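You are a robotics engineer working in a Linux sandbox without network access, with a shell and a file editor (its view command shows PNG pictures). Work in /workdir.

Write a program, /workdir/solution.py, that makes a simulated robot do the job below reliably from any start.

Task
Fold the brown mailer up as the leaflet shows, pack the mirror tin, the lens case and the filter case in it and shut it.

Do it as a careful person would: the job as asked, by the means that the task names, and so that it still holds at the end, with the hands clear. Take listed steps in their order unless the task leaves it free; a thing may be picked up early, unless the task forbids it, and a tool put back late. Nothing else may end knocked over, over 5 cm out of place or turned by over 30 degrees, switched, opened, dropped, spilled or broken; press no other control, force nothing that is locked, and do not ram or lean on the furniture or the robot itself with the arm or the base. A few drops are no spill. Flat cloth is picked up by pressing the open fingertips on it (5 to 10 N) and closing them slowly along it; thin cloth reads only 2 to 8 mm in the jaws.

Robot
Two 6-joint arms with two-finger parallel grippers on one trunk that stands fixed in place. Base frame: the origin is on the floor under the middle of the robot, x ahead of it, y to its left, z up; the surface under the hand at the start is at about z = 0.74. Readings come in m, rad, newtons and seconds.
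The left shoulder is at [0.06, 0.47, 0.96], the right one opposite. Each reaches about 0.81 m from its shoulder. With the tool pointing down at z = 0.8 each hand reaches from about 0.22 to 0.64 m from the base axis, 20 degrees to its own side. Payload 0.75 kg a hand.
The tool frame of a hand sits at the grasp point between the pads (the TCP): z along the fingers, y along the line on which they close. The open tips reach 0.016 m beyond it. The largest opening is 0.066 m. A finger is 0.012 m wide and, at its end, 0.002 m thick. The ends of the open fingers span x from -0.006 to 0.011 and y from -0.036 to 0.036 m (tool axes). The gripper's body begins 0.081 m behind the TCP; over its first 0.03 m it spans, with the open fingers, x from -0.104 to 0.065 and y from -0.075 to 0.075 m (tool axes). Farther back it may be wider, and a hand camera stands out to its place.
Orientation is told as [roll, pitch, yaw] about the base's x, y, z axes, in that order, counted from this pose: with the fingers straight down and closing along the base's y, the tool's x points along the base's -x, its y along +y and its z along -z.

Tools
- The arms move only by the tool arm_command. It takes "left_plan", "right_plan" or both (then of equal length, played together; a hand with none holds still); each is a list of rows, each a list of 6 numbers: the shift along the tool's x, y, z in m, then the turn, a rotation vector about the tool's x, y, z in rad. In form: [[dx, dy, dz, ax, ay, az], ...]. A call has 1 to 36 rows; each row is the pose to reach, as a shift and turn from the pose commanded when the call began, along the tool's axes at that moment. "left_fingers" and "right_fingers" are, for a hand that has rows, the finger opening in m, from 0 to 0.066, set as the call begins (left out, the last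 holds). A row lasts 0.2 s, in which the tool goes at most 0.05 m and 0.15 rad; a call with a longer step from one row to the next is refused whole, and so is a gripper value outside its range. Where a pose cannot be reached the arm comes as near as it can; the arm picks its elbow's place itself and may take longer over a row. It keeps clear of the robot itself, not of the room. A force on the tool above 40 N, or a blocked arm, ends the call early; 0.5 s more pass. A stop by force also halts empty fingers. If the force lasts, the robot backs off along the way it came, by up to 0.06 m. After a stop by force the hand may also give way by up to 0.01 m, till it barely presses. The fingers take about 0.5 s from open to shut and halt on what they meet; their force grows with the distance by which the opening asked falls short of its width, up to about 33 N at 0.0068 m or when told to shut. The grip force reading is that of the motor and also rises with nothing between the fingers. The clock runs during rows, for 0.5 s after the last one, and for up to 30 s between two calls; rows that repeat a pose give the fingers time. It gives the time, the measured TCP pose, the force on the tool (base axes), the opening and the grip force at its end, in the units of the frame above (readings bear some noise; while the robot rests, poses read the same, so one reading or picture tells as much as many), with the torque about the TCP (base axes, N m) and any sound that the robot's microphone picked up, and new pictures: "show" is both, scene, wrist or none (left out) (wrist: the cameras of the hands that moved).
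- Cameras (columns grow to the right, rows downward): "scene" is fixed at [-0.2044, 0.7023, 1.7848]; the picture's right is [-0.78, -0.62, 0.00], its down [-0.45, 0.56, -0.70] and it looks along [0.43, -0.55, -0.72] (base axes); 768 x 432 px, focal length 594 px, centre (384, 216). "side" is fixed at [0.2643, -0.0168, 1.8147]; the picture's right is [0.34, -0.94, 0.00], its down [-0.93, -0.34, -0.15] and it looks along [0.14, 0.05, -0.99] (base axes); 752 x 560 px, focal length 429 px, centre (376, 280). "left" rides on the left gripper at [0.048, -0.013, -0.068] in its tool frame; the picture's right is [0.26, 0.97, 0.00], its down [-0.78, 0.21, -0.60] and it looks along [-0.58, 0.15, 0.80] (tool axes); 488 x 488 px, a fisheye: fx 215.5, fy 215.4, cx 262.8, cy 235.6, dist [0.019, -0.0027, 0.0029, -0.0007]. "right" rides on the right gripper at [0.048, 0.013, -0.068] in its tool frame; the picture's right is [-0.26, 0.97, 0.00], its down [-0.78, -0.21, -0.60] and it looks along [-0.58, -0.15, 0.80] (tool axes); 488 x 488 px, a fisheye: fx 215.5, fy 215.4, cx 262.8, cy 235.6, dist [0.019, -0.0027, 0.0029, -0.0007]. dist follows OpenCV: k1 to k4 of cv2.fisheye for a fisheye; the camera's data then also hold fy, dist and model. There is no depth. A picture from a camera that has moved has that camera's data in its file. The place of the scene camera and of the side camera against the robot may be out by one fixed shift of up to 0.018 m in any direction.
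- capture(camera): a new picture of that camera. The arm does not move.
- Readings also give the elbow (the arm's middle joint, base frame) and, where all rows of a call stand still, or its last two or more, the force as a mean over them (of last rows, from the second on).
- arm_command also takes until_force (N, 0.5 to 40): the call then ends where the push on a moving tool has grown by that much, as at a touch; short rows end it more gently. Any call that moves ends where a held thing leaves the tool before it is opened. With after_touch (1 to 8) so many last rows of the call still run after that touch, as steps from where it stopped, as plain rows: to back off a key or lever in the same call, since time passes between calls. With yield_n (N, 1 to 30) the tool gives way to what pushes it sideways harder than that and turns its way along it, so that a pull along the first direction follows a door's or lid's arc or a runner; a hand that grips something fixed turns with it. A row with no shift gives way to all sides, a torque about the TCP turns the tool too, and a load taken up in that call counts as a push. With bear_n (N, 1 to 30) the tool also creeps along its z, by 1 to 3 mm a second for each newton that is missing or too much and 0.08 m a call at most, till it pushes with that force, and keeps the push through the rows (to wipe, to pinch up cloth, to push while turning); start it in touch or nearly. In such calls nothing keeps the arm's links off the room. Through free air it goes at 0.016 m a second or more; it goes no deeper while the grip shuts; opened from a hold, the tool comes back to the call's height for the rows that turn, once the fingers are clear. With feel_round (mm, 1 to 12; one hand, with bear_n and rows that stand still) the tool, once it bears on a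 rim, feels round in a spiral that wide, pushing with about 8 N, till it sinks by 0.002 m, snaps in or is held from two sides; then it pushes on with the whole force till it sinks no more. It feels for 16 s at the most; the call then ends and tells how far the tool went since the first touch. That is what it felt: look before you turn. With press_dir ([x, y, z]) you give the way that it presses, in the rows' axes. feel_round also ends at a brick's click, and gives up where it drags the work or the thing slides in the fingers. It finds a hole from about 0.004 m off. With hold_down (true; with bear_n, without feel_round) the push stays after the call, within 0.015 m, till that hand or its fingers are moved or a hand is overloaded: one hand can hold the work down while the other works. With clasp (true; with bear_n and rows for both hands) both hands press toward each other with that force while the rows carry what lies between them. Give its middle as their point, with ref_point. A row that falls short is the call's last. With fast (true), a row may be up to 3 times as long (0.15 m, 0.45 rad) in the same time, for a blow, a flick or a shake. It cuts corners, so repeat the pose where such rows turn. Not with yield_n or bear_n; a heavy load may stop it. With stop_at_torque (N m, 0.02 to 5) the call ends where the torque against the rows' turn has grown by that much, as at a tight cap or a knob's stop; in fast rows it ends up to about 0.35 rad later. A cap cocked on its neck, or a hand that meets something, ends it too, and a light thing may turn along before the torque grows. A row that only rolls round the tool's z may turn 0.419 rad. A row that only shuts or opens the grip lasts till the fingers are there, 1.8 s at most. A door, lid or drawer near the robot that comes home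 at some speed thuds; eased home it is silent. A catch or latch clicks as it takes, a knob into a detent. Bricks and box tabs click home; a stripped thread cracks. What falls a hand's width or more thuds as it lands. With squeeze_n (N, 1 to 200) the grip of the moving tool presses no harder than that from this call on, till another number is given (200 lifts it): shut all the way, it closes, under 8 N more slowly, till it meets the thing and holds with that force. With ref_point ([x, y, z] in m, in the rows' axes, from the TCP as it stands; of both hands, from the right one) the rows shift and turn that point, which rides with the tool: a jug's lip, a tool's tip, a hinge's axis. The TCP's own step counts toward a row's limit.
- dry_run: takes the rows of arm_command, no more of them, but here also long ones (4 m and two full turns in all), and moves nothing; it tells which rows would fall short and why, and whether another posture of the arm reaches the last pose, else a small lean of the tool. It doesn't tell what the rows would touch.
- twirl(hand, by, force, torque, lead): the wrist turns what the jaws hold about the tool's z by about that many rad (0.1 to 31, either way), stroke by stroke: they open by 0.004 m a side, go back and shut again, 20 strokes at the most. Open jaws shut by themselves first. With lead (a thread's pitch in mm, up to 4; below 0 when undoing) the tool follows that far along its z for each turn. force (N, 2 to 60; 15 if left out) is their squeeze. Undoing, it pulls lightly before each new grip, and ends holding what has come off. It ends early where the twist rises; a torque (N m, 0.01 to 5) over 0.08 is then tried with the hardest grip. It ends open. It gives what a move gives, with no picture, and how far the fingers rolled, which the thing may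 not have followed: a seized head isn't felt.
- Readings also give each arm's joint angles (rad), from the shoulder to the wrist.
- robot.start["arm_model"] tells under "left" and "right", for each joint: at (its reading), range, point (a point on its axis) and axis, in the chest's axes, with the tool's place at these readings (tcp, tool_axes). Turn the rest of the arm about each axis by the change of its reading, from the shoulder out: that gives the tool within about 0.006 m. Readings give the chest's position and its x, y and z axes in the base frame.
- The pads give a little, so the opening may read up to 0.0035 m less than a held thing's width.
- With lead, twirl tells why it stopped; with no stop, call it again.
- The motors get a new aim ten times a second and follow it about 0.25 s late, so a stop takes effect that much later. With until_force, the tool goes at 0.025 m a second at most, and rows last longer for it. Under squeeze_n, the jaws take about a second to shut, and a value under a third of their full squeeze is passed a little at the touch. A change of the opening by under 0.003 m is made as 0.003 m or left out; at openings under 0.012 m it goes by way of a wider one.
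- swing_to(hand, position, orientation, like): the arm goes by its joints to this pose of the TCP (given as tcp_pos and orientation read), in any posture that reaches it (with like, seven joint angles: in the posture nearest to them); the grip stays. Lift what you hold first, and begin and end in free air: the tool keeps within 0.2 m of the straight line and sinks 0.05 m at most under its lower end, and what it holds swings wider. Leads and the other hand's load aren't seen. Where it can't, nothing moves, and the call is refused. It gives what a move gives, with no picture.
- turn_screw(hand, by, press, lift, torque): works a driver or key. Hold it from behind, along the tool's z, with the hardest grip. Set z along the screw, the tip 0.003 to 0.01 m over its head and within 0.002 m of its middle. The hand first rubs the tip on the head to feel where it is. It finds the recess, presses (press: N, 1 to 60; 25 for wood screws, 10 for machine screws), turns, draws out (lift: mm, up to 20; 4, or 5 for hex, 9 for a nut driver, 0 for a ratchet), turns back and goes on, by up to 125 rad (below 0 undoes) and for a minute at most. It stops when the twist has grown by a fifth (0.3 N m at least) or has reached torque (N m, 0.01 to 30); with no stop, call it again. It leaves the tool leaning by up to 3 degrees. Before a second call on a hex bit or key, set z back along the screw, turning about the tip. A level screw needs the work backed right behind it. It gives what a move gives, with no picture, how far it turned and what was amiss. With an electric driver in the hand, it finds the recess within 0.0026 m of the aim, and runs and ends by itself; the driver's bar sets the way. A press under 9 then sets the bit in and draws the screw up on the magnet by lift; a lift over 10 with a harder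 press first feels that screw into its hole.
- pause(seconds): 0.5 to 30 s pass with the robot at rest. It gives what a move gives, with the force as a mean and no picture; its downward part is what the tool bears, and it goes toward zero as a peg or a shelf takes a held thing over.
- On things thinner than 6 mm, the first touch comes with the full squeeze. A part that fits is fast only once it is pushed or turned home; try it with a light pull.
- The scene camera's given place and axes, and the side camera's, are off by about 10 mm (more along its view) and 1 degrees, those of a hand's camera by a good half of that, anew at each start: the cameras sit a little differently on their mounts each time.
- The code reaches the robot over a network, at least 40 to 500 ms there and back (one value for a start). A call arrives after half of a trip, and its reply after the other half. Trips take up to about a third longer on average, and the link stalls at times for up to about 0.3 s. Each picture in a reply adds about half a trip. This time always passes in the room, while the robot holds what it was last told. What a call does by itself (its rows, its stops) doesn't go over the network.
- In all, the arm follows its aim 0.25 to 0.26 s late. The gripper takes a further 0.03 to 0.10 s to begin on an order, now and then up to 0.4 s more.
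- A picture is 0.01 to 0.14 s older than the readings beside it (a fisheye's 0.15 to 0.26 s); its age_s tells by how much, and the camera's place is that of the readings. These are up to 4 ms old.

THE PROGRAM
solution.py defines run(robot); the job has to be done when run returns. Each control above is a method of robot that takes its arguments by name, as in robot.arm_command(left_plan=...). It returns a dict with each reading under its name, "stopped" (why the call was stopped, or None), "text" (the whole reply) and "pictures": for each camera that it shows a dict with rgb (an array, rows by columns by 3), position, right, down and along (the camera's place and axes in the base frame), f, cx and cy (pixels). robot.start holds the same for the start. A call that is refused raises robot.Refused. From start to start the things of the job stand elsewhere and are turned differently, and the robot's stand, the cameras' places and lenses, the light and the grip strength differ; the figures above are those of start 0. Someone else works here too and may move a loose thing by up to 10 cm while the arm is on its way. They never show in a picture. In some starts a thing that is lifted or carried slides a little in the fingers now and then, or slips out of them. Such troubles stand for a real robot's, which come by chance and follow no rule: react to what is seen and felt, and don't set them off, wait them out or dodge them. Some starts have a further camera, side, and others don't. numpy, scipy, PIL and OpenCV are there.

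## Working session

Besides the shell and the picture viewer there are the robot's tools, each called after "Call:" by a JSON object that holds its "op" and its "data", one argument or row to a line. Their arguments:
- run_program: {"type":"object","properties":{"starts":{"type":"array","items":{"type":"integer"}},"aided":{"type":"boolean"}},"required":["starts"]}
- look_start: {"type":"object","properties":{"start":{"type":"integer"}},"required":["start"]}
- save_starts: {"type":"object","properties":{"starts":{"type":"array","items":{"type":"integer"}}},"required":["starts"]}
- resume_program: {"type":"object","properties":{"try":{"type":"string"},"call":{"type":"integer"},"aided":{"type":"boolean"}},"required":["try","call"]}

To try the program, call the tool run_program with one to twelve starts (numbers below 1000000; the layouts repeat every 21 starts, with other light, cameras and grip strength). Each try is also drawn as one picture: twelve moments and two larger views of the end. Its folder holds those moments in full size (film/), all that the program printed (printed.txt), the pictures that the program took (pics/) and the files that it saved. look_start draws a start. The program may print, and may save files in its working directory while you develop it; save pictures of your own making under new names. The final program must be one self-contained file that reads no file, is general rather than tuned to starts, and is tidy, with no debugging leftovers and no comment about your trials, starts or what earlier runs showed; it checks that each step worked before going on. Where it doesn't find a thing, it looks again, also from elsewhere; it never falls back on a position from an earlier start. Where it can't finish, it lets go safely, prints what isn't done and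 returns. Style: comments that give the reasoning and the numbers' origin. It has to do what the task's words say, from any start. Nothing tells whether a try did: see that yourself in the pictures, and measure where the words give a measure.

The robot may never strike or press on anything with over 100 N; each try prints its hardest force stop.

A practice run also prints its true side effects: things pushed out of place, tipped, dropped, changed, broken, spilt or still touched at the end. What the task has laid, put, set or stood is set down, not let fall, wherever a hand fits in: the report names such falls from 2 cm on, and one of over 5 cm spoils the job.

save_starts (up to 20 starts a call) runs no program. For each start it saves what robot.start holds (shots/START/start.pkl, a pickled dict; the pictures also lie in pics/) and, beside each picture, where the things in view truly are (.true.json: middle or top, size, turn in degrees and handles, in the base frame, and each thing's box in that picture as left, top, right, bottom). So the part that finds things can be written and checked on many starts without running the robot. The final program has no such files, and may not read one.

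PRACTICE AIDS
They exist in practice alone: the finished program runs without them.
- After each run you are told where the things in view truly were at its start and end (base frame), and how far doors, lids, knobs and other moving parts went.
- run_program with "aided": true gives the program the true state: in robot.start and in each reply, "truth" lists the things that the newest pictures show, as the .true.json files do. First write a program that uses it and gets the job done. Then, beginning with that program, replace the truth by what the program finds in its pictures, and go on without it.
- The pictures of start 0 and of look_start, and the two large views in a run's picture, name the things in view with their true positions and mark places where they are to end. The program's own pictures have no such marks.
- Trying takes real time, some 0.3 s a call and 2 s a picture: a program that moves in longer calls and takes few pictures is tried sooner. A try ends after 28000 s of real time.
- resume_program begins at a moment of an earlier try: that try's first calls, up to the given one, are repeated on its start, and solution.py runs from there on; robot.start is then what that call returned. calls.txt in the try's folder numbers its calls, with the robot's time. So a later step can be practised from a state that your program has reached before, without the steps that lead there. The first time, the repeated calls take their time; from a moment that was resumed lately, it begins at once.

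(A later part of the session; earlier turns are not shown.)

Call:
{"op": "run_program", "data": {
  "starts": [0,3,11,15],
  "aided": true
}}

```text
start 0: the program ran to its end; ended at 528 s after 223 calls; force stops 0; side effects: none; picture: runs/054_start0/film.png
truly, at the start (base frame, m): brown mailer middle [0.479, -0.033, 0.741], turned 115.0 degrees; mirror tin middle [0.416, 0.387, 0.748], turned -90.0 degrees; brown mailer inside top [0.475, -0.035, 0.743], turned 115.0 degrees; lens case middle [0.579, 0.35, 0.748], turned -40.0 degrees; filter case middle [0.321, -0.344, 0.748], turned 132.0 degrees; brown mailer right inner wall middle [0.401, 0.136, 0.741], turned to -0.0 degrees (shut 90.0, open 0.0); brown mailer tuck flap middle [0.265, -0.131, 0.741], turned to -0.0 degrees (shut 90.0, open 0.0); brown mailer lid middle [0.334, -0.1, 0.741], turned to -0.0 degrees (shut 90.0, open 0.0); brown mailer right wall top middle [0.414, 0.108, 0.741], turned to -0.0 degrees (shut 90.0, open 0.0); brown mailer right lid wing middle [0.291, -0.006, 0.741], turned to 0.0 degrees (shut 90.0, open 0.0); brown mailer right outer wall middle [0.428, 0.078, 0.741], turned to -0.0 degrees (shut 90.0, open 0.0); brown mailer back wall middle [0.405, -0.067, 0.741], turned to -0.0 degrees (shut 90.0, open 0.0); brown mailer left lid wing middle [0.376, -0.193, 0.741], turned to 0.0 degrees (shut 90.0, open 0.0); brown mailer right back ear middle [0.36, 0.036, 0.741], turned to 0.0 degrees (shut 90.0, open 0.0); brown mailer right front ear middle [0.504, 0.102, 0.741], turned to -0.0 degrees (shut 90.0, open 0.0); brown mailer left back ear middle [0.454, -0.168, 0.741], turned to 0.0 degrees (shut 90.0, open 0.0)
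truly, at the end (base frame, m): brown mailer middle [0.398, 0.013, 0.741], turned -85.0 degrees; mirror tin middle [0.416, 0.387, 0.748], turned -90.0 degrees; brown mailer inside top [0.402, 0.014, 0.743], turned -85.0 degrees; lens case middle [0.537, 0.359, 0.748], turned -179.0 degrees; filter case middle [0.321, -0.344, 0.748], turned 132.0 degrees; brown mailer left lid wing middle [0.456, 0.122, 0.848], turned to 0.4 degrees (shut 90.0, open 0.0); brown mailer right lid wing middle [0.47, -0.083, 0.848], turned to 14.1 degrees (shut 90.0, open 0.0); brown mailer right inner wall middle [0.416, -0.171, 0.75], turned to 4.5 degrees (shut 90.0, open 0.0); brown mailer left inner wall middle [0.381, 0.199, 0.742], turned to 0.1 degrees (shut 90.0, open 0.0); brown mailer left back ear middle [0.426, 0.104, 0.773], turned to 95.6 degrees (shut 90.0, open 0.0); brown mailer right front ear middle [0.377, -0.076, 0.769], turned to 96.3 degrees (shut 90.0, open 0.0); brown mailer right wall top middle [0.413, -0.141, 0.742], turned to 9.6 degrees (shut 90.0, open 0.0); brown mailer left wall top middle [0.384, 0.168, 0.742], turned to 0.9 degrees (shut 90.0, open 0.0); brown mailer right back ear middle [0.442, -0.07, 0.773], turned to 95.5 degrees (shut 90.0, open 0.0); brown mailer left front ear middle [0.361, 0.097, 0.769], turned to 97.2 degrees (shut 90.0, open 0.0); brown mailer right outer wall middle [0.41, -0.108, 0.742], turned to 0.0 degrees (shut 90.0, open 0.0)
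truly, parts that move: brown mailer right inner wall turns from 90 (shut) to 0 (open) degrees: -0 at the start, -0 to 17.7 on the way, 4.5 at the end; brown mailer tuck flap turns from 90 (shut) to 0 (open) degrees: -0 at the start, -0 to 1.4 on the way, 1 at the end; brown mailer lid turns from 90 (shut) to 0 (open) degrees: -0 at the start, -0 to 30.6 on the way, 9.9 at the end; brown mailer right wall top turns from 90 (shut) to 0 (open) degrees: -0 at the start, -0.1 to 27.2 on the way, 9.6 at the end; brown mailer right lid wing turns from 90 (shut) to 0 (open) degrees: 0 at the start, 0 to 41.4 on the way, 14.1 at the end; brown mailer right outer wall turns from 90 (shut) to 0 (open) degrees: -0 at the start, -0 to 0.6 on the way, 0 at the end; brown mailer back wall turns from 90 (shut) to 0 (open) degrees: -0 at the start, -0 to 90.2 on the way, 76.8 at the end; brown mailer left lid wing turns from 90 (shut) to 0 (open) degrees: 0 at the start, 0 to 0.5 on the way, 0.4 at the end
TROUBLE failed crease_side right look:1243 221 []

start 3: the program ran to its end; ended at 632 s after 260 calls; force stops 1, the hardest at 40 N; side effects: optics mailer front is still touched; optics mailer right side is still touched; picture: runs/054_start3/film.png
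truly, at the start (base frame, m): brown mailer middle [0.482, 0.209, 0.741], turned 110.0 degrees; mirror tin middle [0.28, 0.343, 0.748], turned -66.0 degrees; brown mailer inside top [0.478, 0.208, 0.743], turned 110.0 degrees; lens case middle [0.316, 0.469, 0.748], turned -122.0 degrees; filter case middle [0.332, -0.181, 0.748], turned 97.0 degrees; brown mailer tuck flap middle [0.261, 0.13, 0.741], turned to -0.0 degrees (shut 90.0, open 0.0); brown mailer left lid wing middle [0.366, 0.058, 0.741], turned to 0.0 degrees (shut 90.0, open 0.0); brown mailer lid middle [0.332, 0.155, 0.741], turned to -0.0 degrees (shut 90.0, open 0.0); brown mailer left back ear middle [0.446, 0.076, 0.741], turned to 0.0 degrees (shut 90.0, open 0.0); brown mailer back wall middle [0.406, 0.182, 0.741], turned to -0.0 degrees (shut 90.0, open 0.0); brown mailer right lid wing middle [0.297, 0.252, 0.741], turned to 0.0 degrees (shut 90.0, open 0.0); brown mailer left outer wall middle [0.523, 0.094, 0.741], turned to -0.0 degrees (shut 90.0, open 0.0); brown mailer right back ear middle [0.369, 0.288, 0.741], turned to 0.0 degrees (shut 90.0, open 0.0); brown mailer left wall top middle [0.534, 0.063, 0.741], turned to -0.0 degrees (shut 90.0, open 0.0); brown mailer left inner wall middle [0.545, 0.034, 0.741], turned to -0.0 degrees (shut 90.0, open 0.0); brown mailer right inner wall middle [0.419, 0.384, 0.741], turned to -0.0 degrees (shut 90.0, open 0.0)
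truly, at the end (base frame, m): brown mailer middle [0.372, -0.054, 0.792], turned -100.0 degrees; mirror tin middle [0.28, 0.343, 0.748], turned -66.0 degrees; brown mailer inside top [0.374, -0.054, 0.788], turned -100.0 degrees; lens case middle [0.316, 0.469, 0.748], turned -122.0 degrees; filter case middle [0.375, -0.387, 0.748], turned -179.0 degrees; brown mailer right outer wall middle [0.382, -0.158, 0.797], turned to 76.6 degrees (shut 90.0, open 0.0); brown mailer right inner wall middle [0.419, -0.14, 0.804], turned to 71.6 degrees (shut 90.0, open 0.0); brown mailer right back ear middle [0.393, -0.149, 0.764], turned to 90.6 degrees (shut 90.0, open 0.0); brown mailer left front ear middle [0.409, 0.028, 0.826], turned to 96.2 degrees (shut 90.0, open 0.0); brown mailer left outer wall middle [0.394, 0.066, 0.792], turned to 0.8 degrees (shut 90.0, open 0.0); brown mailer front wall middle [0.39, -0.057, 0.848], turned to 90.3 degrees (shut 90.0, open 0.0); brown mailer left back ear middle [0.424, 0.026, 0.764], turned to 95.5 degrees (shut 90.0, open 0.0); brown mailer back wall middle [0.41, -0.061, 0.742], turned to 79.3 degrees (shut 90.0, open 0.0); brown mailer left wall top middle [0.401, 0.098, 0.792], turned to 1.2 degrees (shut 90.0, open 0.0); brown mailer right lid wing middle [0.469, -0.176, 0.752], turned to 14.6 degrees (shut 90.0, open 0.0); brown mailer left inner wall middle [0.408, 0.129, 0.793], turned to 1.2 degrees (shut 90.0, open 0.0)
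truly, parts that move: brown mailer tuck flap turns from 90 (shut) to 0 (open) degrees: -0 at the start, -0 to 1.2 on the way, 1.1 at the end; brown mailer left lid wing turns from 90 (shut) to 0 (open) degrees: 0 at the start, 0 to 1.2 on the way, 1.1 at the end; brown mailer lid turns from 90 (shut) to 0 (open) degrees: -0 at the start, -0.4 to 25.1 on the way, 6.2 at the end; brown mailer left back ear turns from 90 (shut) to 0 (open) degrees: 0 at the start, -14.2 to 172 on the way, 95.5 at the end; brown mailer back wall turns from 90 (shut) to 0 (open) degrees: -0 at the start, -0.1 to 91 on the way, 79.3 at the end; brown mailer right lid wing turns from 90 (shut) to 0 (open) degrees: 0 at the start, 0 to 37 on the way, 14.6 at the end; brown mailer left outer wall turns from 90 (shut) to 0 (open) degrees: -0 at the start, -0.2 to 0.9 on the way, 0.8 at the end; brown mailer right back ear turns from 90 (shut) to 0 (open) degrees: 0 at the start, -14.2 to 172 on the way, 90.6 at the end
TROUBLE a move ended early (stopped in row 9 (right hand): the force on the tool passed its limit at 40 N (the readings are from after the stop); the commanded pose is now the measured one) roll_side:1055 258 []

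start 11: the program ran to its end; ended at 468 s after 212 calls; force stops 0; side effects: none; picture: runs/054_start11/film.png
truly, at the start (base frame, m): brown mailer middle [0.241, 0.065, 0.741], turned -104.0 degrees; mirror tin middle [0.336, 0.46, 0.748], turned -21.0 degrees; brown mailer inside top [0.245, 0.064, 0.743], turned -104.0 degrees; lens case middle [0.431, 0.274, 0.748], turned -173.0 degrees; filter case middle [0.382, -0.246, 0.748], turned -178.0 degrees; brown mailer back wall middle [0.319, 0.045, 0.741], turned to -0.0 degrees (shut 90.0, open 0.0); brown mailer right back ear middle [0.29, -0.063, 0.741], turned to 0.0 degrees (shut 90.0, open 0.0); brown mailer right outer wall middle [0.211, -0.054, 0.741], turned to -0.0 degrees (shut 90.0, open 0.0); brown mailer lid middle [0.396, 0.026, 0.741], turned to -0.0 degrees (shut 90.0, open 0.0); brown mailer right lid wing middle [0.37, -0.074, 0.741], turned to 0.0 degrees (shut 90.0, open 0.0); brown mailer right wall top middle [0.203, -0.085, 0.741], turned to -0.0 degrees (shut 90.0, open 0.0); brown mailer front wall middle [0.163, 0.085, 0.741], turned to 0.0 degrees (shut 90.0, open 0.0); brown mailer left inner wall middle [0.287, 0.246, 0.741], turned to -0.0 degrees (shut 90.0, open 0.0); brown mailer right front ear middle [0.137, -0.024, 0.741], turned to -0.0 degrees (shut 90.0, open 0.0); brown mailer left back ear middle [0.345, 0.155, 0.741], turned to 0.0 degrees (shut 90.0, open 0.0); brown mailer right inner wall middle [0.195, -0.116, 0.741], turned to 0.0 degrees (shut 90.0, open 0.0)
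truly, at the end (base frame, m): brown mailer middle [0.39, -0.003, 0.741], turned -88.0 degrees; mirror tin middle [0.336, 0.46, 0.748], turned -21.0 degrees; brown mailer inside top [0.394, -0.003, 0.743], turned -88.0 degrees; lens case middle [0.395, 0.341, 0.748], turned 1.0 degrees; filter case middle [0.373, -0.383, 0.748], turned 1.0 degrees; brown mailer left lid wing middle [0.458, 0.103, 0.848], turned to -0.0 degrees (shut 90.0, open 0.0); brown mailer right lid wing middle [0.461, -0.102, 0.849], turned to 15.9 degrees (shut 90.0, open 0.0); brown mailer right inner wall middle [0.398, -0.188, 0.75], turned to 7.4 degrees (shut 90.0, open 0.0); brown mailer right wall top middle [0.397, -0.158, 0.742], turned to 8.7 degrees (shut 90.0, open 0.0); brown mailer left inner wall middle [0.382, 0.183, 0.742], turned to 0.1 degrees (shut 90.0, open 0.0); brown mailer left back ear middle [0.422, 0.086, 0.773], turned to 95.8 degrees (shut 90.0, open 0.0); brown mailer right front ear middle [0.365, -0.092, 0.769], turned to 96.1 degrees (shut 90.0, open 0.0); brown mailer left wall top middle [0.384, 0.152, 0.742], turned to 0.4 degrees (shut 90.0, open 0.0); brown mailer right back ear middle [0.43, -0.089, 0.773], turned to 95.9 degrees (shut 90.0, open 0.0); brown mailer left front ear middle [0.358, 0.083, 0.769], turned to 96.7 degrees (shut 90.0, open 0.0); brown mailer right outer wall middle [0.395, -0.125, 0.742], turned to 0.0 degrees (shut 90.0, open 0.0)
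truly, parts that move: brown mailer back wall turns from 90 (shut) to 0 (open) degrees: -0 at the start, -0 to 91.6 on the way, 77.5 at the end; brown mailer right back ear turns from 90 (shut) to 0 (open) degrees: 0 at the start, -24.2 to 172 on the way, 95.9 at the end; brown mailer right outer wall turns from 90 (shut) to 0 (open) degrees: -0 at the start, -0 to 10.4 on the way, 0 at the end; brown mailer lid turns from 90 (shut) to 0 (open) degrees: -0 at the start, -1.3 to 20 on the way, 3.7 at the end; brown mailer right lid wing turns from 90 (shut) to 0 (open) degrees: 0 at the start, 0 to 36.2 on the way, 15.9 at the end; brown mailer right wall top turns from 90 (shut) to 0 (open) degrees: -0 at the start, -0 to 24.3 on the way, 8.7 at the end; brown mailer front wall turns from 90 (shut) to 0 (open) degrees: 0 at the start, 0 to 154.1 on the way, 90.1 at the end; brown mailer left inner wall turns from 90 (shut) to 0 (open) degrees: -0 at the start, -0 to 0.2 on the way, 0.1 at the end
TROUBLE failed crease_side right look:1243 210 []

start 15: the program ran to its end; ended at 336 s after 134 calls; force stops 1, the hardest at 40 N; side effects: optics mailer is still touched; picture: runs/054_start15/film.png
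truly, at the start (base frame, m): brown mailer middle [0.404, 0.127, 0.741], turned 158.0 degrees; mirror tin middle [0.568, 0.445, 0.748], turned 21.0 degrees; brown mailer inside top [0.402, 0.123, 0.743], turned 158.0 degrees; lens case middle [0.353, 0.51, 0.748], turned -56.0 degrees; filter case middle [0.455, -0.242, 0.748], turned -30.0 degrees; brown mailer right lid wing middle [0.248, 0.018, 0.741], turned to 0.0 degrees (shut 90.0, open 0.0); brown mailer lid middle [0.344, -0.021, 0.741], turned to -0.0 degrees (shut 90.0, open 0.0); brown mailer right back ear middle [0.27, 0.096, 0.741], turned to 0.0 degrees (shut 90.0, open 0.0); brown mailer back wall middle [0.374, 0.052, 0.741], turned to -0.0 degrees (shut 90.0, open 0.0); brown mailer tuck flap middle [0.316, -0.09, 0.741], turned to -0.0 degrees (shut 90.0, open 0.0); brown mailer right outer wall middle [0.29, 0.173, 0.741], turned to -0.0 degrees (shut 90.0, open 0.0); brown mailer left lid wing middle [0.439, -0.06, 0.741], turned to 0.0 degrees (shut 90.0, open 0.0); brown mailer right wall top middle [0.26, 0.185, 0.741], turned to -0.0 degrees (shut 90.0, open 0.0); brown mailer left back ear middle [0.478, 0.012, 0.741], turned to 0.0 degrees (shut 90.0, open 0.0); brown mailer right inner wall middle [0.231, 0.197, 0.741], turned to -0.0 degrees (shut 90.0, open 0.0); brown mailer right front ear middle [0.33, 0.243, 0.741], turned to -0.0 degrees (shut 90.0, open 0.0)
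truly, at the end (base frame, m): brown mailer middle [0.391, 0.001, 0.741], turned -91.0 degrees; mirror tin middle [0.568, 0.445, 0.748], turned 21.0 degrees; brown mailer inside top [0.395, 0.001, 0.743], turned -91.0 degrees; lens case middle [0.353, 0.51, 0.748], turned -56.0 degrees; filter case middle [0.385, -0.381, 0.748], turned 180.0 degrees; brown mailer front wall middle [0.311, 0.002, 0.744], turned to 4.7 degrees (shut 90.0, open 0.0); brown mailer left front ear middle [0.313, 0.114, 0.744], turned to 0.7 degrees (shut 90.0, open 0.0); brown mailer right lid wing middle [0.452, -0.102, 0.848], turned to 15.6 degrees (shut 90.0, open 0.0); brown mailer left outer wall middle [0.392, 0.123, 0.742], turned to 0.4 degrees (shut 90.0, open 0.0); brown mailer right front ear middle [0.311, -0.111, 0.744], turned to 0.2 degrees (shut 90.0, open 0.0); brown mailer back wall middle [0.45, 0.0, 0.77], turned to 74.3 degrees (shut 90.0, open 0.0); brown mailer right inner wall middle [0.389, -0.185, 0.743], turned to 0.1 degrees (shut 90.0, open 0.0); brown mailer right wall top middle [0.39, -0.154, 0.742], turned to 0.4 degrees (shut 90.0, open 0.0); brown mailer right back ear middle [0.449, -0.112, 0.768], turned to -1.0 degrees (shut 90.0, open 0.0); brown mailer left wall top middle [0.392, 0.156, 0.742], turned to 0.4 degrees (shut 90.0, open 0.0); brown mailer right outer wall middle [0.39, -0.122, 0.742], turned to 0.5 degrees (shut 90.0, open 0.0)
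truly, parts that move: brown mailer right lid wing turns from 90 (shut) to 0 (open) degrees: 0 at the start, 0 to 35.4 on the way, 15.6 at the end; brown mailer lid turns from 90 (shut) to 0 (open) degrees: -0 at the start, -0 to 32.6 on the way, 15 at the end; brown mailer right back ear turns from 90 (shut) to 0 (open) degrees: 0 at the start, -11.7 to 0.2 on the way, -1 at the end; brown mailer back wall turns from 90 (shut) to 0 (open) degrees: -0 at the start, -0 to 91.3 on the way, 74.3 at the end; brown mailer tuck flap turns from 90 (shut) to 0 (open) degrees: -0 at the start, -0 to 0.2 on the way, 0.2 at the end; brown mailer right outer wall turns from 90 (shut) to 0 (open) degrees: -0 at the start, -0 to 1 on the way, 0.5 at the end; brown mailer left lid wing turns from 90 (shut) to 0 (open) degrees: 0 at the start, 0 to 0.5 on the way, 0.5 at the end; brown mailer right wall top turns from 90 (shut) to 0 (open) degrees: -0 at the start, -0.2 to 0.5 on the way, 0.4 at the end
TROUBLE a move ended early (stopped in row 2 (left hand): the force on the tool passed its limit at 40 N (the readings are from after the stop); the commanded pose is now the measured one) crease_front:916 132 []
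```

```bash
cd /workdir && ls && wc -l src/*.py && cat build.py && cat src/a_head.py src/b_arm.py
```

```text
build.py
calib003.pkl
chk.py
dev
fake.py
geom0.py
jl.py
lg.py
lib.py
mk.py
mont.py
pics
runs
shots
showtruth.py
solution.py
src
start0
t1.py
t10.py
t11.py
t12.py
t13.py
t14.py
t15.py
t16.py
t17.py
t18.py
t19.py
t2.py
t20.py
t21.py
t22.py
t23.py
t24.py
t3.py
t4.py
t5.py
t6.py
t7.py
t8.py
t9.py
tr.py
u1.py
u2.py
u3.py
u4.py
u5.py
u6.py
u7.py
u8.py
v
   68 src/a_head.py
  267 src/b_arm.py
  100 src/c_model.py
   57 src/d_view.py
  234 src/e_fit.py
   83 src/f_move.py
  346 src/g_fold.py
  208 src/h_job.py
   51 src/z_dev.py
    4 src/z_e2.py
   57 src/z_exp1.py
 1475 total
import sys,glob
# build.py            -> final program;  build.py exp1 [run call] -> with the development harness
parts=[open(f).read().rstrip('\n') for f in sorted(glob.glob('/workdir/src/[a-y]_*.py'))]
if len(sys.argv)>1:
    res=None if len(sys.argv)<3 else '/workdir/runs/%s/state_%03d.pkl'%(sys.argv[2],int(sys.argv[3]))
    parts+=[open('/workdir/src/z_dev.py').read(),'RESUME=%r'%res,open('/workdir/src/z_%s.py'%sys.argv[1]).read()]
open('/workdir/solution.py','w').write('\n\n\n'.join(parts).rstrip('\n')+'\n')
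"""Folds a roll-end mailer from its flat blank, packs three things in it and shuts it.

The hands' cameras do all the seeing. The flat blank first serves as a calibration target for both arms; after that a
hinged model of the mailer is fitted to a pair of pictures before and after each step, which tells where the mailer is
and whether the step took. Lengths are in mm, forces in N and angles in degrees; only joint angles and rotation
vectors are in rad.
"""
import re
from contextlib import contextmanager
from functools import partial

import cv2
import numpy as np
from scipy.optimize import least_squares, minimize
from scipy.spatial.transform import Rotation

A = np.array
HANDS = ('left', 'right')
OTHER = {'left': 'right', 'right': 'left'}
UP = A([0., 0., 1.])
TABLE = 740.        # height of the surface under the hands, from the robot's description


class Trouble(Exception):
    """A step cannot go on as planned."""


# ---------------------------------------------------------------------------------------------------------- geometry

def cs(angle):
    return np.cos(np.radians(angle)), np.sin(np.radians(angle))


def wrap(angle):
    return (angle + 180) % 360 - 180


def heading(v):
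    return np.degrees(np.arctan2(v[1], v[0]))


def rot_x(angle):
    c, s = cs(angle)
    return A([[1, 0, 0], [0, c, -s], [0, s, c]])


def rot_y(angle):
    c, s = cs(angle)
    return A([[c, 0, s], [0, 1, 0], [-s, 0, c]])


def rot_z(angle):
    c, s = cs(angle)
    return A([[c, -s, 0], [s, c, 0], [0, 0, 1]])


def rot(vector):
    return cv2.Rodrigues(A(vector, float))[0]


def rot_vector(R):
    return Rotation.from_matrix(R).as_rotvec()


def unit(v):
    return v / np.linalg.norm(v, axis=-1, keepdims=True)


# -------------------------------------------------------------------------------------------------------------- arms

# Shoulders, links and joint ranges as the robot's arm model gives them. The two arms are mirror images.
SHOULDER = {'left': A([60., 470., 960.]), 'right': A([60., -470., 960.])}
MIRROR = {'left': -1., 'right': 1.}
UPPER_ARM, UPPER_ARM_BEND, FOREARM, WRIST_TO_TCP = 305.85, 11.218, 300., 200.
JOINT_LOW = A([-3.054, -1.815, .035, -3.054, -1.83, -3.054])
JOINT_HIGH = A([3.054, 1.2217, 3.1067, 3.054, 2.199, 3.054])
FLANGE = A([[0., 0, 1], [0, 1, 0], [-1, 0, 0]])
DOWN = np.diag([-1., 1., -1.])      # the tool's axes at roll = pitch = yaw = 0
OPEN = 66.
STIFFNESS = A([160., 250, 250, 100, 150, 100]) * 1000       # N mm of torque for each rad that a joint lags


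def chain(hand, q):
    """The TCP's place, the tool's axes, and a point on and the direction of each joint's axis."""
    m, d, shoulder = MIRROR[hand], np.degrees(q), SHOULDER[hand]
    waist = rot_z(m * d[0])
    elbow = shoulder + waist @ rot_y(d[1] + UPPER_ARM_BEND) @ [0, 0, UPPER_ARM]
    forearm = waist @ rot_y(d[1] + d[2] - 90)
    wrist = elbow + forearm[:, 0] * FOREARM
    rolled = forearm @ rot_x(m * d[3])
    flange = rolled @ rot_y(d[4]) @ rot_x(m * d[5])
    return (wrist + flange[:, 0] * WRIST_TO_TCP, flange @ FLANGE, A([shoulder, shoulder, elbow, wrist, wrist, wrist]),
            A([m * UP, waist[:, 1], waist[:, 1], m * forearm[:, 0], rolled[:, 1], m * flange[:, 0]]))


def forward(hand, q):
    return chain(hand, q)[:2]


def jacobian(hand, q, back=0.):
    """How each joint moves the point that lies so far behind the TCP."""
    p, R, points, axes = chain(hand, q)
    return np.cross(axes, p - back * R[:, 2] - points).T


def inverse(hand, p, R):
    """Joint angles with the elbow up and the wrist bent down, or None out of reach."""
    m, d = MIRROR[hand], p - R[:, 2] * WRIST_TO_TCP - SHOULDER[hand]
    span = np.linalg.norm(d)
    if span > UPPER_ARM + FOREARM:
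        return None
    rise = np.arctan2(d[2], np.hypot(d[0], d[1]))
    at_shoulder = np.arccos((UPPER_ARM ** 2 + span ** 2 - FOREARM ** 2) / (2 * UPPER_ARM * span))
    at_wrist = np.arccos((FOREARM ** 2 + span ** 2 - UPPER_ARM ** 2) / (2 * FOREARM * span))
    lean, pitch = np.pi / 2 - rise - at_shoulder - np.radians(UPPER_ARM_BEND), at_wrist - rise
    M = (rot_z(heading(d)) @ rot_y(np.degrees(pitch))).T @ R @ FLANGE.T
    return A([m * np.radians(heading(d)), lean, pitch - lean + np.pi / 2, m * np.arctan2(M[1, 0], -M[2, 0]),
              np.arccos(np.clip(M[0, 0], -1, 1)), m * np.arctan2(M[0, 1], M[0, 2])])


def feasible(hand, poses):
    """All within reach, with room to the joints' ends and away from the straight wrist and the straight elbow."""
    angles = [inverse(hand, *pose[:2]) for pose in poses]
    return all(q is not None and q[4] > .28 and q[2] > .35 and np.all((q > JOINT_LOW + .1) & (q < JOINT_HIGH - .1))
               for q in angles)


class Arm:
    """What is known about one arm."""

    def __init__(self, hand):
        self.hand = hand
        self.offsets = np.zeros(6)      # true joint angles less their readings
        self.mount = np.zeros(6)        # the camera's shift and turn from its told place on the hand
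        self.droop = np.zeros(6)        # the part of each joint's lag that is learnt in free air
        self.command = None             # the pose last commanded, from which the next rows count
        self.goal = None                # the true pose last aimed at
        self.push = np.zeros(3)         # the force last asked of the fingertips

    def slack(self, q):
        """Middle and half width of each joint's lag. Both grow with the joint's lever on the hand's weight."""
        lever = jacobian(self.hand, q, back=130)[2] / 1000
        middle = A([0, 0, .33, 0, 0, 0]) - A([0, 3., 0, 6.5, 5.3, 0]) * lever
        return self.droop + np.radians(middle), np.radians([.17, .3 + 1.8 * abs(lever[1]), .45, .25, .27, .25])


class Rig:
    """Moves the true fingertips along waypoints (place, axes[, push]).

    The joints are soft and have friction, so each commanded joint leads by its slack in the way that it is going,
    and by the give that makes the wanted push.
    """

    def __init__(self, robot):
        self.robot, self.last = robot, robot.start
        self.arms = {hand: Arm(hand) for hand in HANDS}
        self.clicks = 0

    def call(self, name, **arguments):
        try:
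            self.last = getattr(self.robot, name)(**arguments)
        except self.robot.Refused as refusal:
            raise Trouble(f'the robot refused a move ({refusal})')
        self.clicks += bool(re.search(r'heard:.*click', self.last['text']))
        return self.last

    def joints(self, hand):
        return np.delete(A(self.last[hand + '_joint angles']), 2)       # the third reading is no joint

    def pose(self, hand):
        return forward(hand, self.joints(hand) + self.arms[hand].offsets)

    def opening(self, hand):
        return self.last[hand + '_grip_width'] * 1000

    def take_over(self, hand):
        """After a call that ended early, the rows count from where the arm stands."""
        arm = self.arms[hand]
        arm.command, arm.goal, arm.push = forward(hand, self.joints(hand)), self.pose(hand), np.zeros(3)

    def swing(self, hand, pose):
        """Goes to a pose by the robot's own planner; from there on the commanded pose is known exactly."""
        arm = self.arms[hand]
        q = inverse(hand, *pose[:2]) - arm.offsets
        p, R = forward(hand, q)
        self.call('swing_to', hand=hand, position=(p / 1000).tolist(), like=np.insert(q, 2, 0).tolist(),
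                  orientation=Rotation.from_matrix(R @ DOWN).as_euler('xyz').tolist())
        arm.command, arm.goal, arm.push = (p, R), pose[:2], np.zeros(3)

    def legs(self, hand, waypoints, step, turn, travel):
        """For each waypoint, the true joint angles as a function of 0..1, and the number of rows that it needs."""
        def solve(p, R):
            q = inverse(hand, p, R)
            if q is None:
                raise Trouble(f'a pose is out of the {hand} reach')
            return q

        def leg(p0, R0, p1, R1):
            q0, q1, turning = solve(p0, R0), solve(p1, R1), rot_vector(R0.T @ R1)

            def wrist_by_joints(u):
                q = q0 + (q1 - q0) * u
                for _ in range(4):
                    q[:3] += np.linalg.solve(jacobian(hand, q)[:, :3], p0 + (p1 - p0) * u - forward(hand, q)[0])
                return q

            return wrist_by_joints if travel else lambda u: solve(p0 + (p1 - p0) * u, R0 @ rot(turning * u))

        poses = [self.arms[hand].goal] + [w[:2] for w in waypoints]
        out = []
        for a, b in zip(poses, poses[1:]):
            path = leg(*a, *b)
            shift, angle = np.sum(strides([forward(hand, path(u)) for u in np.linspace(0, 1, 5)]), 0)
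            out.append((path, max(1, int(np.ceil(max(shift / step, np.degrees(angle) / turn) - 1e-6)))))
        return out

    def commands(self, hand, waypoints, legs, counts):
        """The joint angles to command, row by row, beginning with the present command."""
        arm, q = self.arms[hand], self.joints(hand)
        rows = [inverse(hand, *arm.command)]
        middle, half = arm.slack(q)
        way = np.clip((rows[0] + middle - q) / half, -1, 1)
        for waypoint, (path, _), count in zip(waypoints, legs, counts):
            before, arm.push = arm.push, waypoint[2] if len(waypoint) > 2 else np.zeros(3)
            for u in np.arange(1, count + 1) / count:
                aim_q = path(u) - arm.offsets
                way = np.clip(way + (aim_q - q) / np.radians(.06), -1, 1)       # turns over within the readings' step
                q = aim_q
                middle, half = arm.slack(q)
                give = jacobian(hand, q).T @ (before + (arm.push - before) * u) / STIFFNESS
                rows.append(q - middle + half * way + give)
        arm.goal = waypoints[-1][:2]
        return rows, way

    def move(self, plans, fingers=None, step=20., turn=7., hold=0, travel=False, **options):
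        """plans: a waypoint or a list of them for each hand. step and turn bound a row of 0.2 s; hold adds rows at rest.

        travel goes through free air at nearly the top speed, and turns the wrist by its joints, so that they neither
        pass their ends nor straighten.
        """
        plans = {hand: plan if isinstance(plan, list) else [plan] for hand, plan in plans.items()}
        if travel:
            step, turn = 45., 8.
        legs = {hand: self.legs(hand, plan, step, turn, travel) for hand, plan in plans.items()}
        counts = np.max([[count for _, count in legs[hand]] for hand in plans], 0)
        angles, ways, rows = {}, {}, {hand: [] for hand in plans}
        for hand in plans:
            angles[hand], ways[hand] = self.commands(hand, plans[hand], legs[hand], counts)
        steps = np.max([strides([forward(hand, q) for q in angles[hand]]) for hand in plans], 0)
        for i, (shift, angle) in enumerate(steps):
            parts = max(1, int(np.ceil(max(shift / 47, angle / .142))))     # a row may have 50 mm and 0.15 rad
            for hand in plans:
                a, b = angles[hand][i:i + 2]
                rows[hand] += [forward(hand, a + (b - a) * (k + 1) / parts) for k in range(parts)]
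        for hand, width in (fingers or {}).items():
            options[hand + '_fingers'] = float(width) / 1000
        self.play({hand: poses + poses[-1:] * hold for hand, poses in rows.items()}, options)
        if travel:
            for hand in plans:
                arm = self.arms[hand]
                error = self.joints(hand) + arm.offsets - inverse(hand, *arm.goal)
                arm.droop += .35 * np.clip(error, -.01, .01) * (abs(ways[hand]) > .99)

    def play(self, rows, options):
        """Sends the poses in calls of 36 rows at most."""
        while any(rows.values()):
            total = len(next(iter(rows.values())))
            count = min(36, total)
            before = {hand: arm.command for hand, arm in self.arms.items()}
            arguments = {key: value for key, value in options.items() if key != 'show' or count == total}
            for hand, poses in rows.items():
                p0, R0 = before[hand]
                arguments[hand + '_plan'] = [np.r_[R0.T @ (p - p0) / 1000, rot_vector(R0.T @ R)].tolist()
                                             for p, R in poses[:count]]
                self.arms[hand].command = poses[count - 1]
            reply = self.call('arm_command', **arguments)
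            stopped = reply['stopped']
            if stopped and 'held thing' in stopped:
                # Card that brushes past both pads counts as a lost load. Both hands then go on from where they are.
                row = re.search(r'row (\d+)', stopped)
                done = min(int(row.group(1)) if row else count, count) - 1
                rows = {hand: rows[hand][done:] if hand in rows else [before[hand]] * (total - done) for hand in HANDS}
                for hand in HANDS:
                    p0, R0 = self.arms[hand].command = forward(hand, self.joints(hand))
                    p1, R1 = rows[hand][0]
                    rows[hand] = [(p0 + (p1 - p0) * u, R0 @ rot(rot_vector(R0.T @ R1) * u))
                                  for u in (1 / 3, 2 / 3)] + rows[hand]
            elif stopped or 'out of reach' in reply['text']:
                raise Trouble(f'a move ended early ({stopped or "a row fell short"})')
            else:
                rows = {hand: poses[count:] for hand, poses in rows.items()}


def strides(poses):
    """Shift and turn from each pose to the next."""
    return A([(np.linalg.norm(b[0] - a[0]), np.linalg.norm(rot_vector(a[1].T @ b[1])))
              for a, b in zip(poses, poses[1:])])


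def aim(azimuth, elevation, roll=0.):
    """Tool axes with the wrist toward that azimuth and so high over the table. At roll 0 the fisheye is beneath."""
    (ca, sa), (ce, se) = cs(azimuth), cs(elevation)
    x, z = A([se * ca, se * sa, -ce]), -A([ce * ca, ce * sa, se])
    return np.column_stack([x, np.cross(z, x), z]) @ rot_z(roll)


class Side:
    """One hand in a frame on the table: x toward that hand's own side, y toward the lid, z up from the table.

    The mailer is symmetric, so one set of waypoints serves both hands.
    """

    def __init__(self, rig, hand, place):
        self.rig, self.hand = rig, hand
        self.origin = A([place['x'], place['y'], TABLE])
        self.axes = rot_z(place['yaw']) @ np.diag([MIRROR[hand], 1, 1])

    def tip(self, p, R, off=0., push=(0., 0., 0.)):
        """The waypoint that puts a fingertip's middle at p; off is how far that tip lies along the tool's y."""
        tcp = A(p, float) - R @ [3.6, off, 16]
        return self.origin + self.axes @ tcp, self.axes @ R @ np.diag([1, MIRROR[self.hand], 1]), self.axes @ push

    def where(self, off=0.):
        p, R = self.rig.pose(self.hand)
        return self.axes.T @ (p + R @ [3.6, off * MIRROR[self.hand], 16] - self.origin)

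    def go(self, plan, fingers=None, **options):
        self.rig.move({self.hand: plan}, None if fingers is None else {self.hand: fingers}, **options)


def backed(waypoint, back, up=0.):
    """The same pose drawn back along the fingers, and lifted."""
    return waypoint[0] - waypoint[1][:, 2] * back + UP * up, waypoint[1]
```

```bash
cd /workdir && cat src/c_model.py src/d_view.py
```

```text
# -------------------------------------------------------------------------------------------------------- the mailer

# Sizes measured on pictures of the flat blank. Its frame: the middle of the base, x to the right, y toward the lid.
CARD = 3.
HALF_LENGTH, HALF_WIDTH = 93.4, 51.5        # of the base, to its creases
WALL, OUTER, TOP, INNER = 57.7, 57.9, 7.1, 54.6     # front and back wall; the three strips of a rolled side wall
LID, TUCK, WING = 99.9, 50.6, 48.4
EAR_CREASE, WING_CREASE = 90., 82.2


def both_halves(half):
    return half + [(-x, y) for x, y in reversed(half)]


def make_panels():
    """name: (parent, a point on its crease, the way across that crease, outline), parents first."""
    ear = [(90, 54.5), (135, 54.5), (136.8, 57), (136.8, 91.3), (111, 104.5), (90, 109.2)]
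    panels = {
        'base': (None, (0, 0), (0, 0), both_halves([(93.4, -51.5), (93.4, 51.5)])),
        'front': ('base', (0, -51.5), (0, -1), both_halves([(90, -109.2), (90, -51.5)])),
        'back': ('base', (0, 51.5), (0, 1), both_halves([(90, 51.5), (90, 109.2)])),
        'lid': ('back', (0, 109.2), (0, 1), both_halves([(82.2, 109.2), (82.2, 209.1)])),
        'tuck': ('lid', (0, 209.1), (0, 1),
                 both_halves([(77, 209.1), (77, 240), (74.4, 249.7), (67.5, 256.6), (58, 259.7)]))}
    for hand in HANDS:
        m = MIRROR[hand]
        for name, parent, crease, outline in (
                ('front ear', 'front', 90, [(x, -y) for x, y in reversed(ear)]),
                ('back ear', 'back', 90, ear),
                ('wing', 'lid', 82.2, [(82.2, 110.5), (95, 114), (110, 126), (123.3, 142.5), (130.2, 160),
                                       (130.6, 170), (130, 184.3), (82.2, 201.8)]),
                ('outer', 'base', 93.4, [(93.4, -52.4), (151.3, -52.4), (151.3, 52.4), (93.4, 52.4)]),
                ('top', hand + ' outer', 151.3, [(151.3, -48.4), (158.4, -48.4), (158.4, 48.4), (151.3, 48.4)]),
                ('inner', hand + ' top', 158.4, [(158.4, -48.4), (213, -45.2), (213, 45.2), (158.4, 48.4)])):
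            panels[f'{hand} {name}'] = parent, (m * crease, 0), (m, 0), [(m * x, y) for x, y in outline][::int(m)]
    return panels


PANELS = make_panels()
HINGES = list(PANELS)[1:]


def flat_mailer(x, y, yaw):
    """A mailer's state: its place on the table and the angle of each crease."""
    return dict({name: 0. for name in HINGES}, x=x, y=y, yaw=yaw)


def placed(state):
    """For each panel the turn and the shift that take its points (z = 0 in mid card) to the base frame."""
    frames = {'base': (rot_z(state['yaw']), A([state['x'], state['y'], TABLE + CARD / 2]))}
    for name in HINGES:
        parent, crease, across, _ = PANELS[name]
        R, point = rot(A([across[1], -across[0], 0]) * np.radians(state[name])), A([*crease, 0.])
        R0, t0 = frames[parent]
        frames[name] = R0 @ R, R0 @ (point - R @ point) + t0
    return A([R for R, _ in frames.values()]), A([t for _, t in frames.values()])


def make_slabs(step=4.):
    """Each panel as the half spaces that bound it, and points along the rims of both its faces."""
    planes, rims = [], []
    for index, (_, _, _, outline) in enumerate(PANELS.values()):
        corners = A(outline, float)
        bounds = [(0, 0, 1, CARD / 2), (0, 0, -1, CARD / 2)]
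        for a, b in zip(corners, np.roll(corners, -1, 0)):
            length, along = np.linalg.norm(b - a), unit(b - a)
            out = A([along[1], -along[0]])
            bounds.append((*out, 0, out @ a))
            count = max(1, int((length - 3) / step))
            for x, y in a + np.outer(1.5 + (np.arange(count) + .5) / count * (length - 3), along):
                if (abs(x) < 12 and y < -100) or (abs(x) > 210 and abs(y) < 11):
                    continue        # the thumb notch and the locking tabs are left out
                rims += [(index, x, y, z, *along, 0, *out, 0) for z in (CARD / 2, -CARD / 2)]
        planes.append(bounds + bounds[:1] * (12 - len(bounds)))
    rims = A(rims)
    return A(planes), rims[:, 0].astype(int), rims[:, 1:4], rims[:, 4:7], rims[:, 7:10]


PLANES, RIM_PANEL, RIM_POINT, RIM_ALONG, RIM_OUT = make_slabs()


def cast(frames, eye, rays):
    """How far along each ray it first meets the card; infinite if it does not."""
    normals = np.einsum('pij,pkj->pki', frames[0], PLANES[..., :3])
    room = PLANES[..., 3] - np.einsum('pki,pi->pk', normals, eye - frames[1])
    rate = normals @ rays.T + 1e-12
    reach = room[..., None] / rate
    enter, leave = np.where(rate < 0, reach, 0).max(1), np.where(rate > 0, reach, np.inf).min(1)
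    return np.where(enter < leave, enter, np.inf).min(0)


def footprint(state, to_pixel, shape):
    """The mailer's panels filled in a picture, by a mapping that keeps their edges straight."""
    mask = np.zeros(shape, np.uint8)
    for R, t, (_, _, _, outline) in zip(*placed(state), PANELS.values()):
        corners = A([(x, y, z) for x, y in outline for z in (CARD / 2, -CARD / 2)]) @ R.T + t
        cv2.fillConvexPoly(mask, cv2.convexHull(np.round(to_pixel(corners) * 16).astype(np.int32)), 1, shift=4)
    return mask


# ------------------------------------------------------------------------------------------------------------ seeing

class View:
    """A picture of a hand's camera, with its colours counted from the table's so that the light's cast drops out.

    warm is log(red / blue), rosy is log(red / green), light is the log of the brightness.
    """

    def __init__(self, arm, reply):
        self.arm, self.lens = arm, reply['pictures'][arm.hand]
        self.q = np.delete(A(reply[arm.hand + '_joint angles']), 2)
        self.opening = reply[arm.hand + '_grip_width'] * 1000
        p, R = forward(arm.hand, self.q)
        u, _, v = np.linalg.svd(np.column_stack([self.lens[key] for key in ('right', 'down', 'along')]))
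        self.told_mount = R.T @ (A(self.lens['position']) * 1000 - p), R.T @ u @ v
        self.locate()
        self.rgb = cv2.GaussianBlur(self.lens['rgb'].astype(np.float32), (0, 0), .7)
        log = np.log(self.rgb + 8)
        maps = np.dstack([log[..., 0] - log[..., 2], log[..., 0] - log[..., 1], log.mean(2)])
        spots = sample(maps, self.project(grid((280, 560), (-450, 450), 10, TABLE))).reshape(-1, 3)
        spots = spots[spots[:, 2] > np.percentile(spots[:, 2], 95) - .7]
        bare = spots[abs(spots[:, 0] - np.percentile(spots[:, 0], 25)) < .1]     # card is warmer, and the lesser part
        self.maps = maps - np.median(bare, 0).astype(np.float32)

    def mount(self, change):
        return self.told_mount[0] + change[:3], rot(change[3:]) @ self.told_mount[1]

    def seat(self, offsets, change):
        (p, R), (t, M) = forward(self.arm.hand, self.q + offsets), self.mount(change)
        return p + R @ t, R @ M

    def locate(self):
        self.pose = self.seat(self.arm.offsets, self.arm.mount)

    def bend(self, angle):
        """The fisheye's radius, in focal lengths, for an angle off its axis. The polynomial holds to the corners only."""
        return angle * np.polyval([*self.lens['dist'][::-1], 1], np.minimum(angle, 1.6) ** 2)

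    def project(self, points, pose=None):
        p, R = pose or self.pose
        local = (points - p) @ R
        radius = np.hypot(local[..., 0], local[..., 1]) + 1e-9
        scale = self.bend(np.arctan2(radius, local[..., 2])) / radius
        return local[..., :2] * scale[..., None] * [self.lens['f'], self.lens['fy']] + [self.lens['cx'], self.lens['cy']]


def grid(x_range, y_range, step, z):
    x, y = np.meshgrid(np.arange(*x_range, step), np.arange(*y_range, step), indexing='ij')
    return np.dstack([x, y, np.full(x.shape, z)]).astype(float)


def sample(image, pixels):
    """The image at these pixels; outside it, a value that reads as black."""
    pixels = np.clip(pixels, -9, 9999).astype(np.float32)
    return cv2.remap(image, pixels[..., 0], pixels[..., 1], cv2.INTER_LINEAR, borderValue=(0, 0, -9))
```

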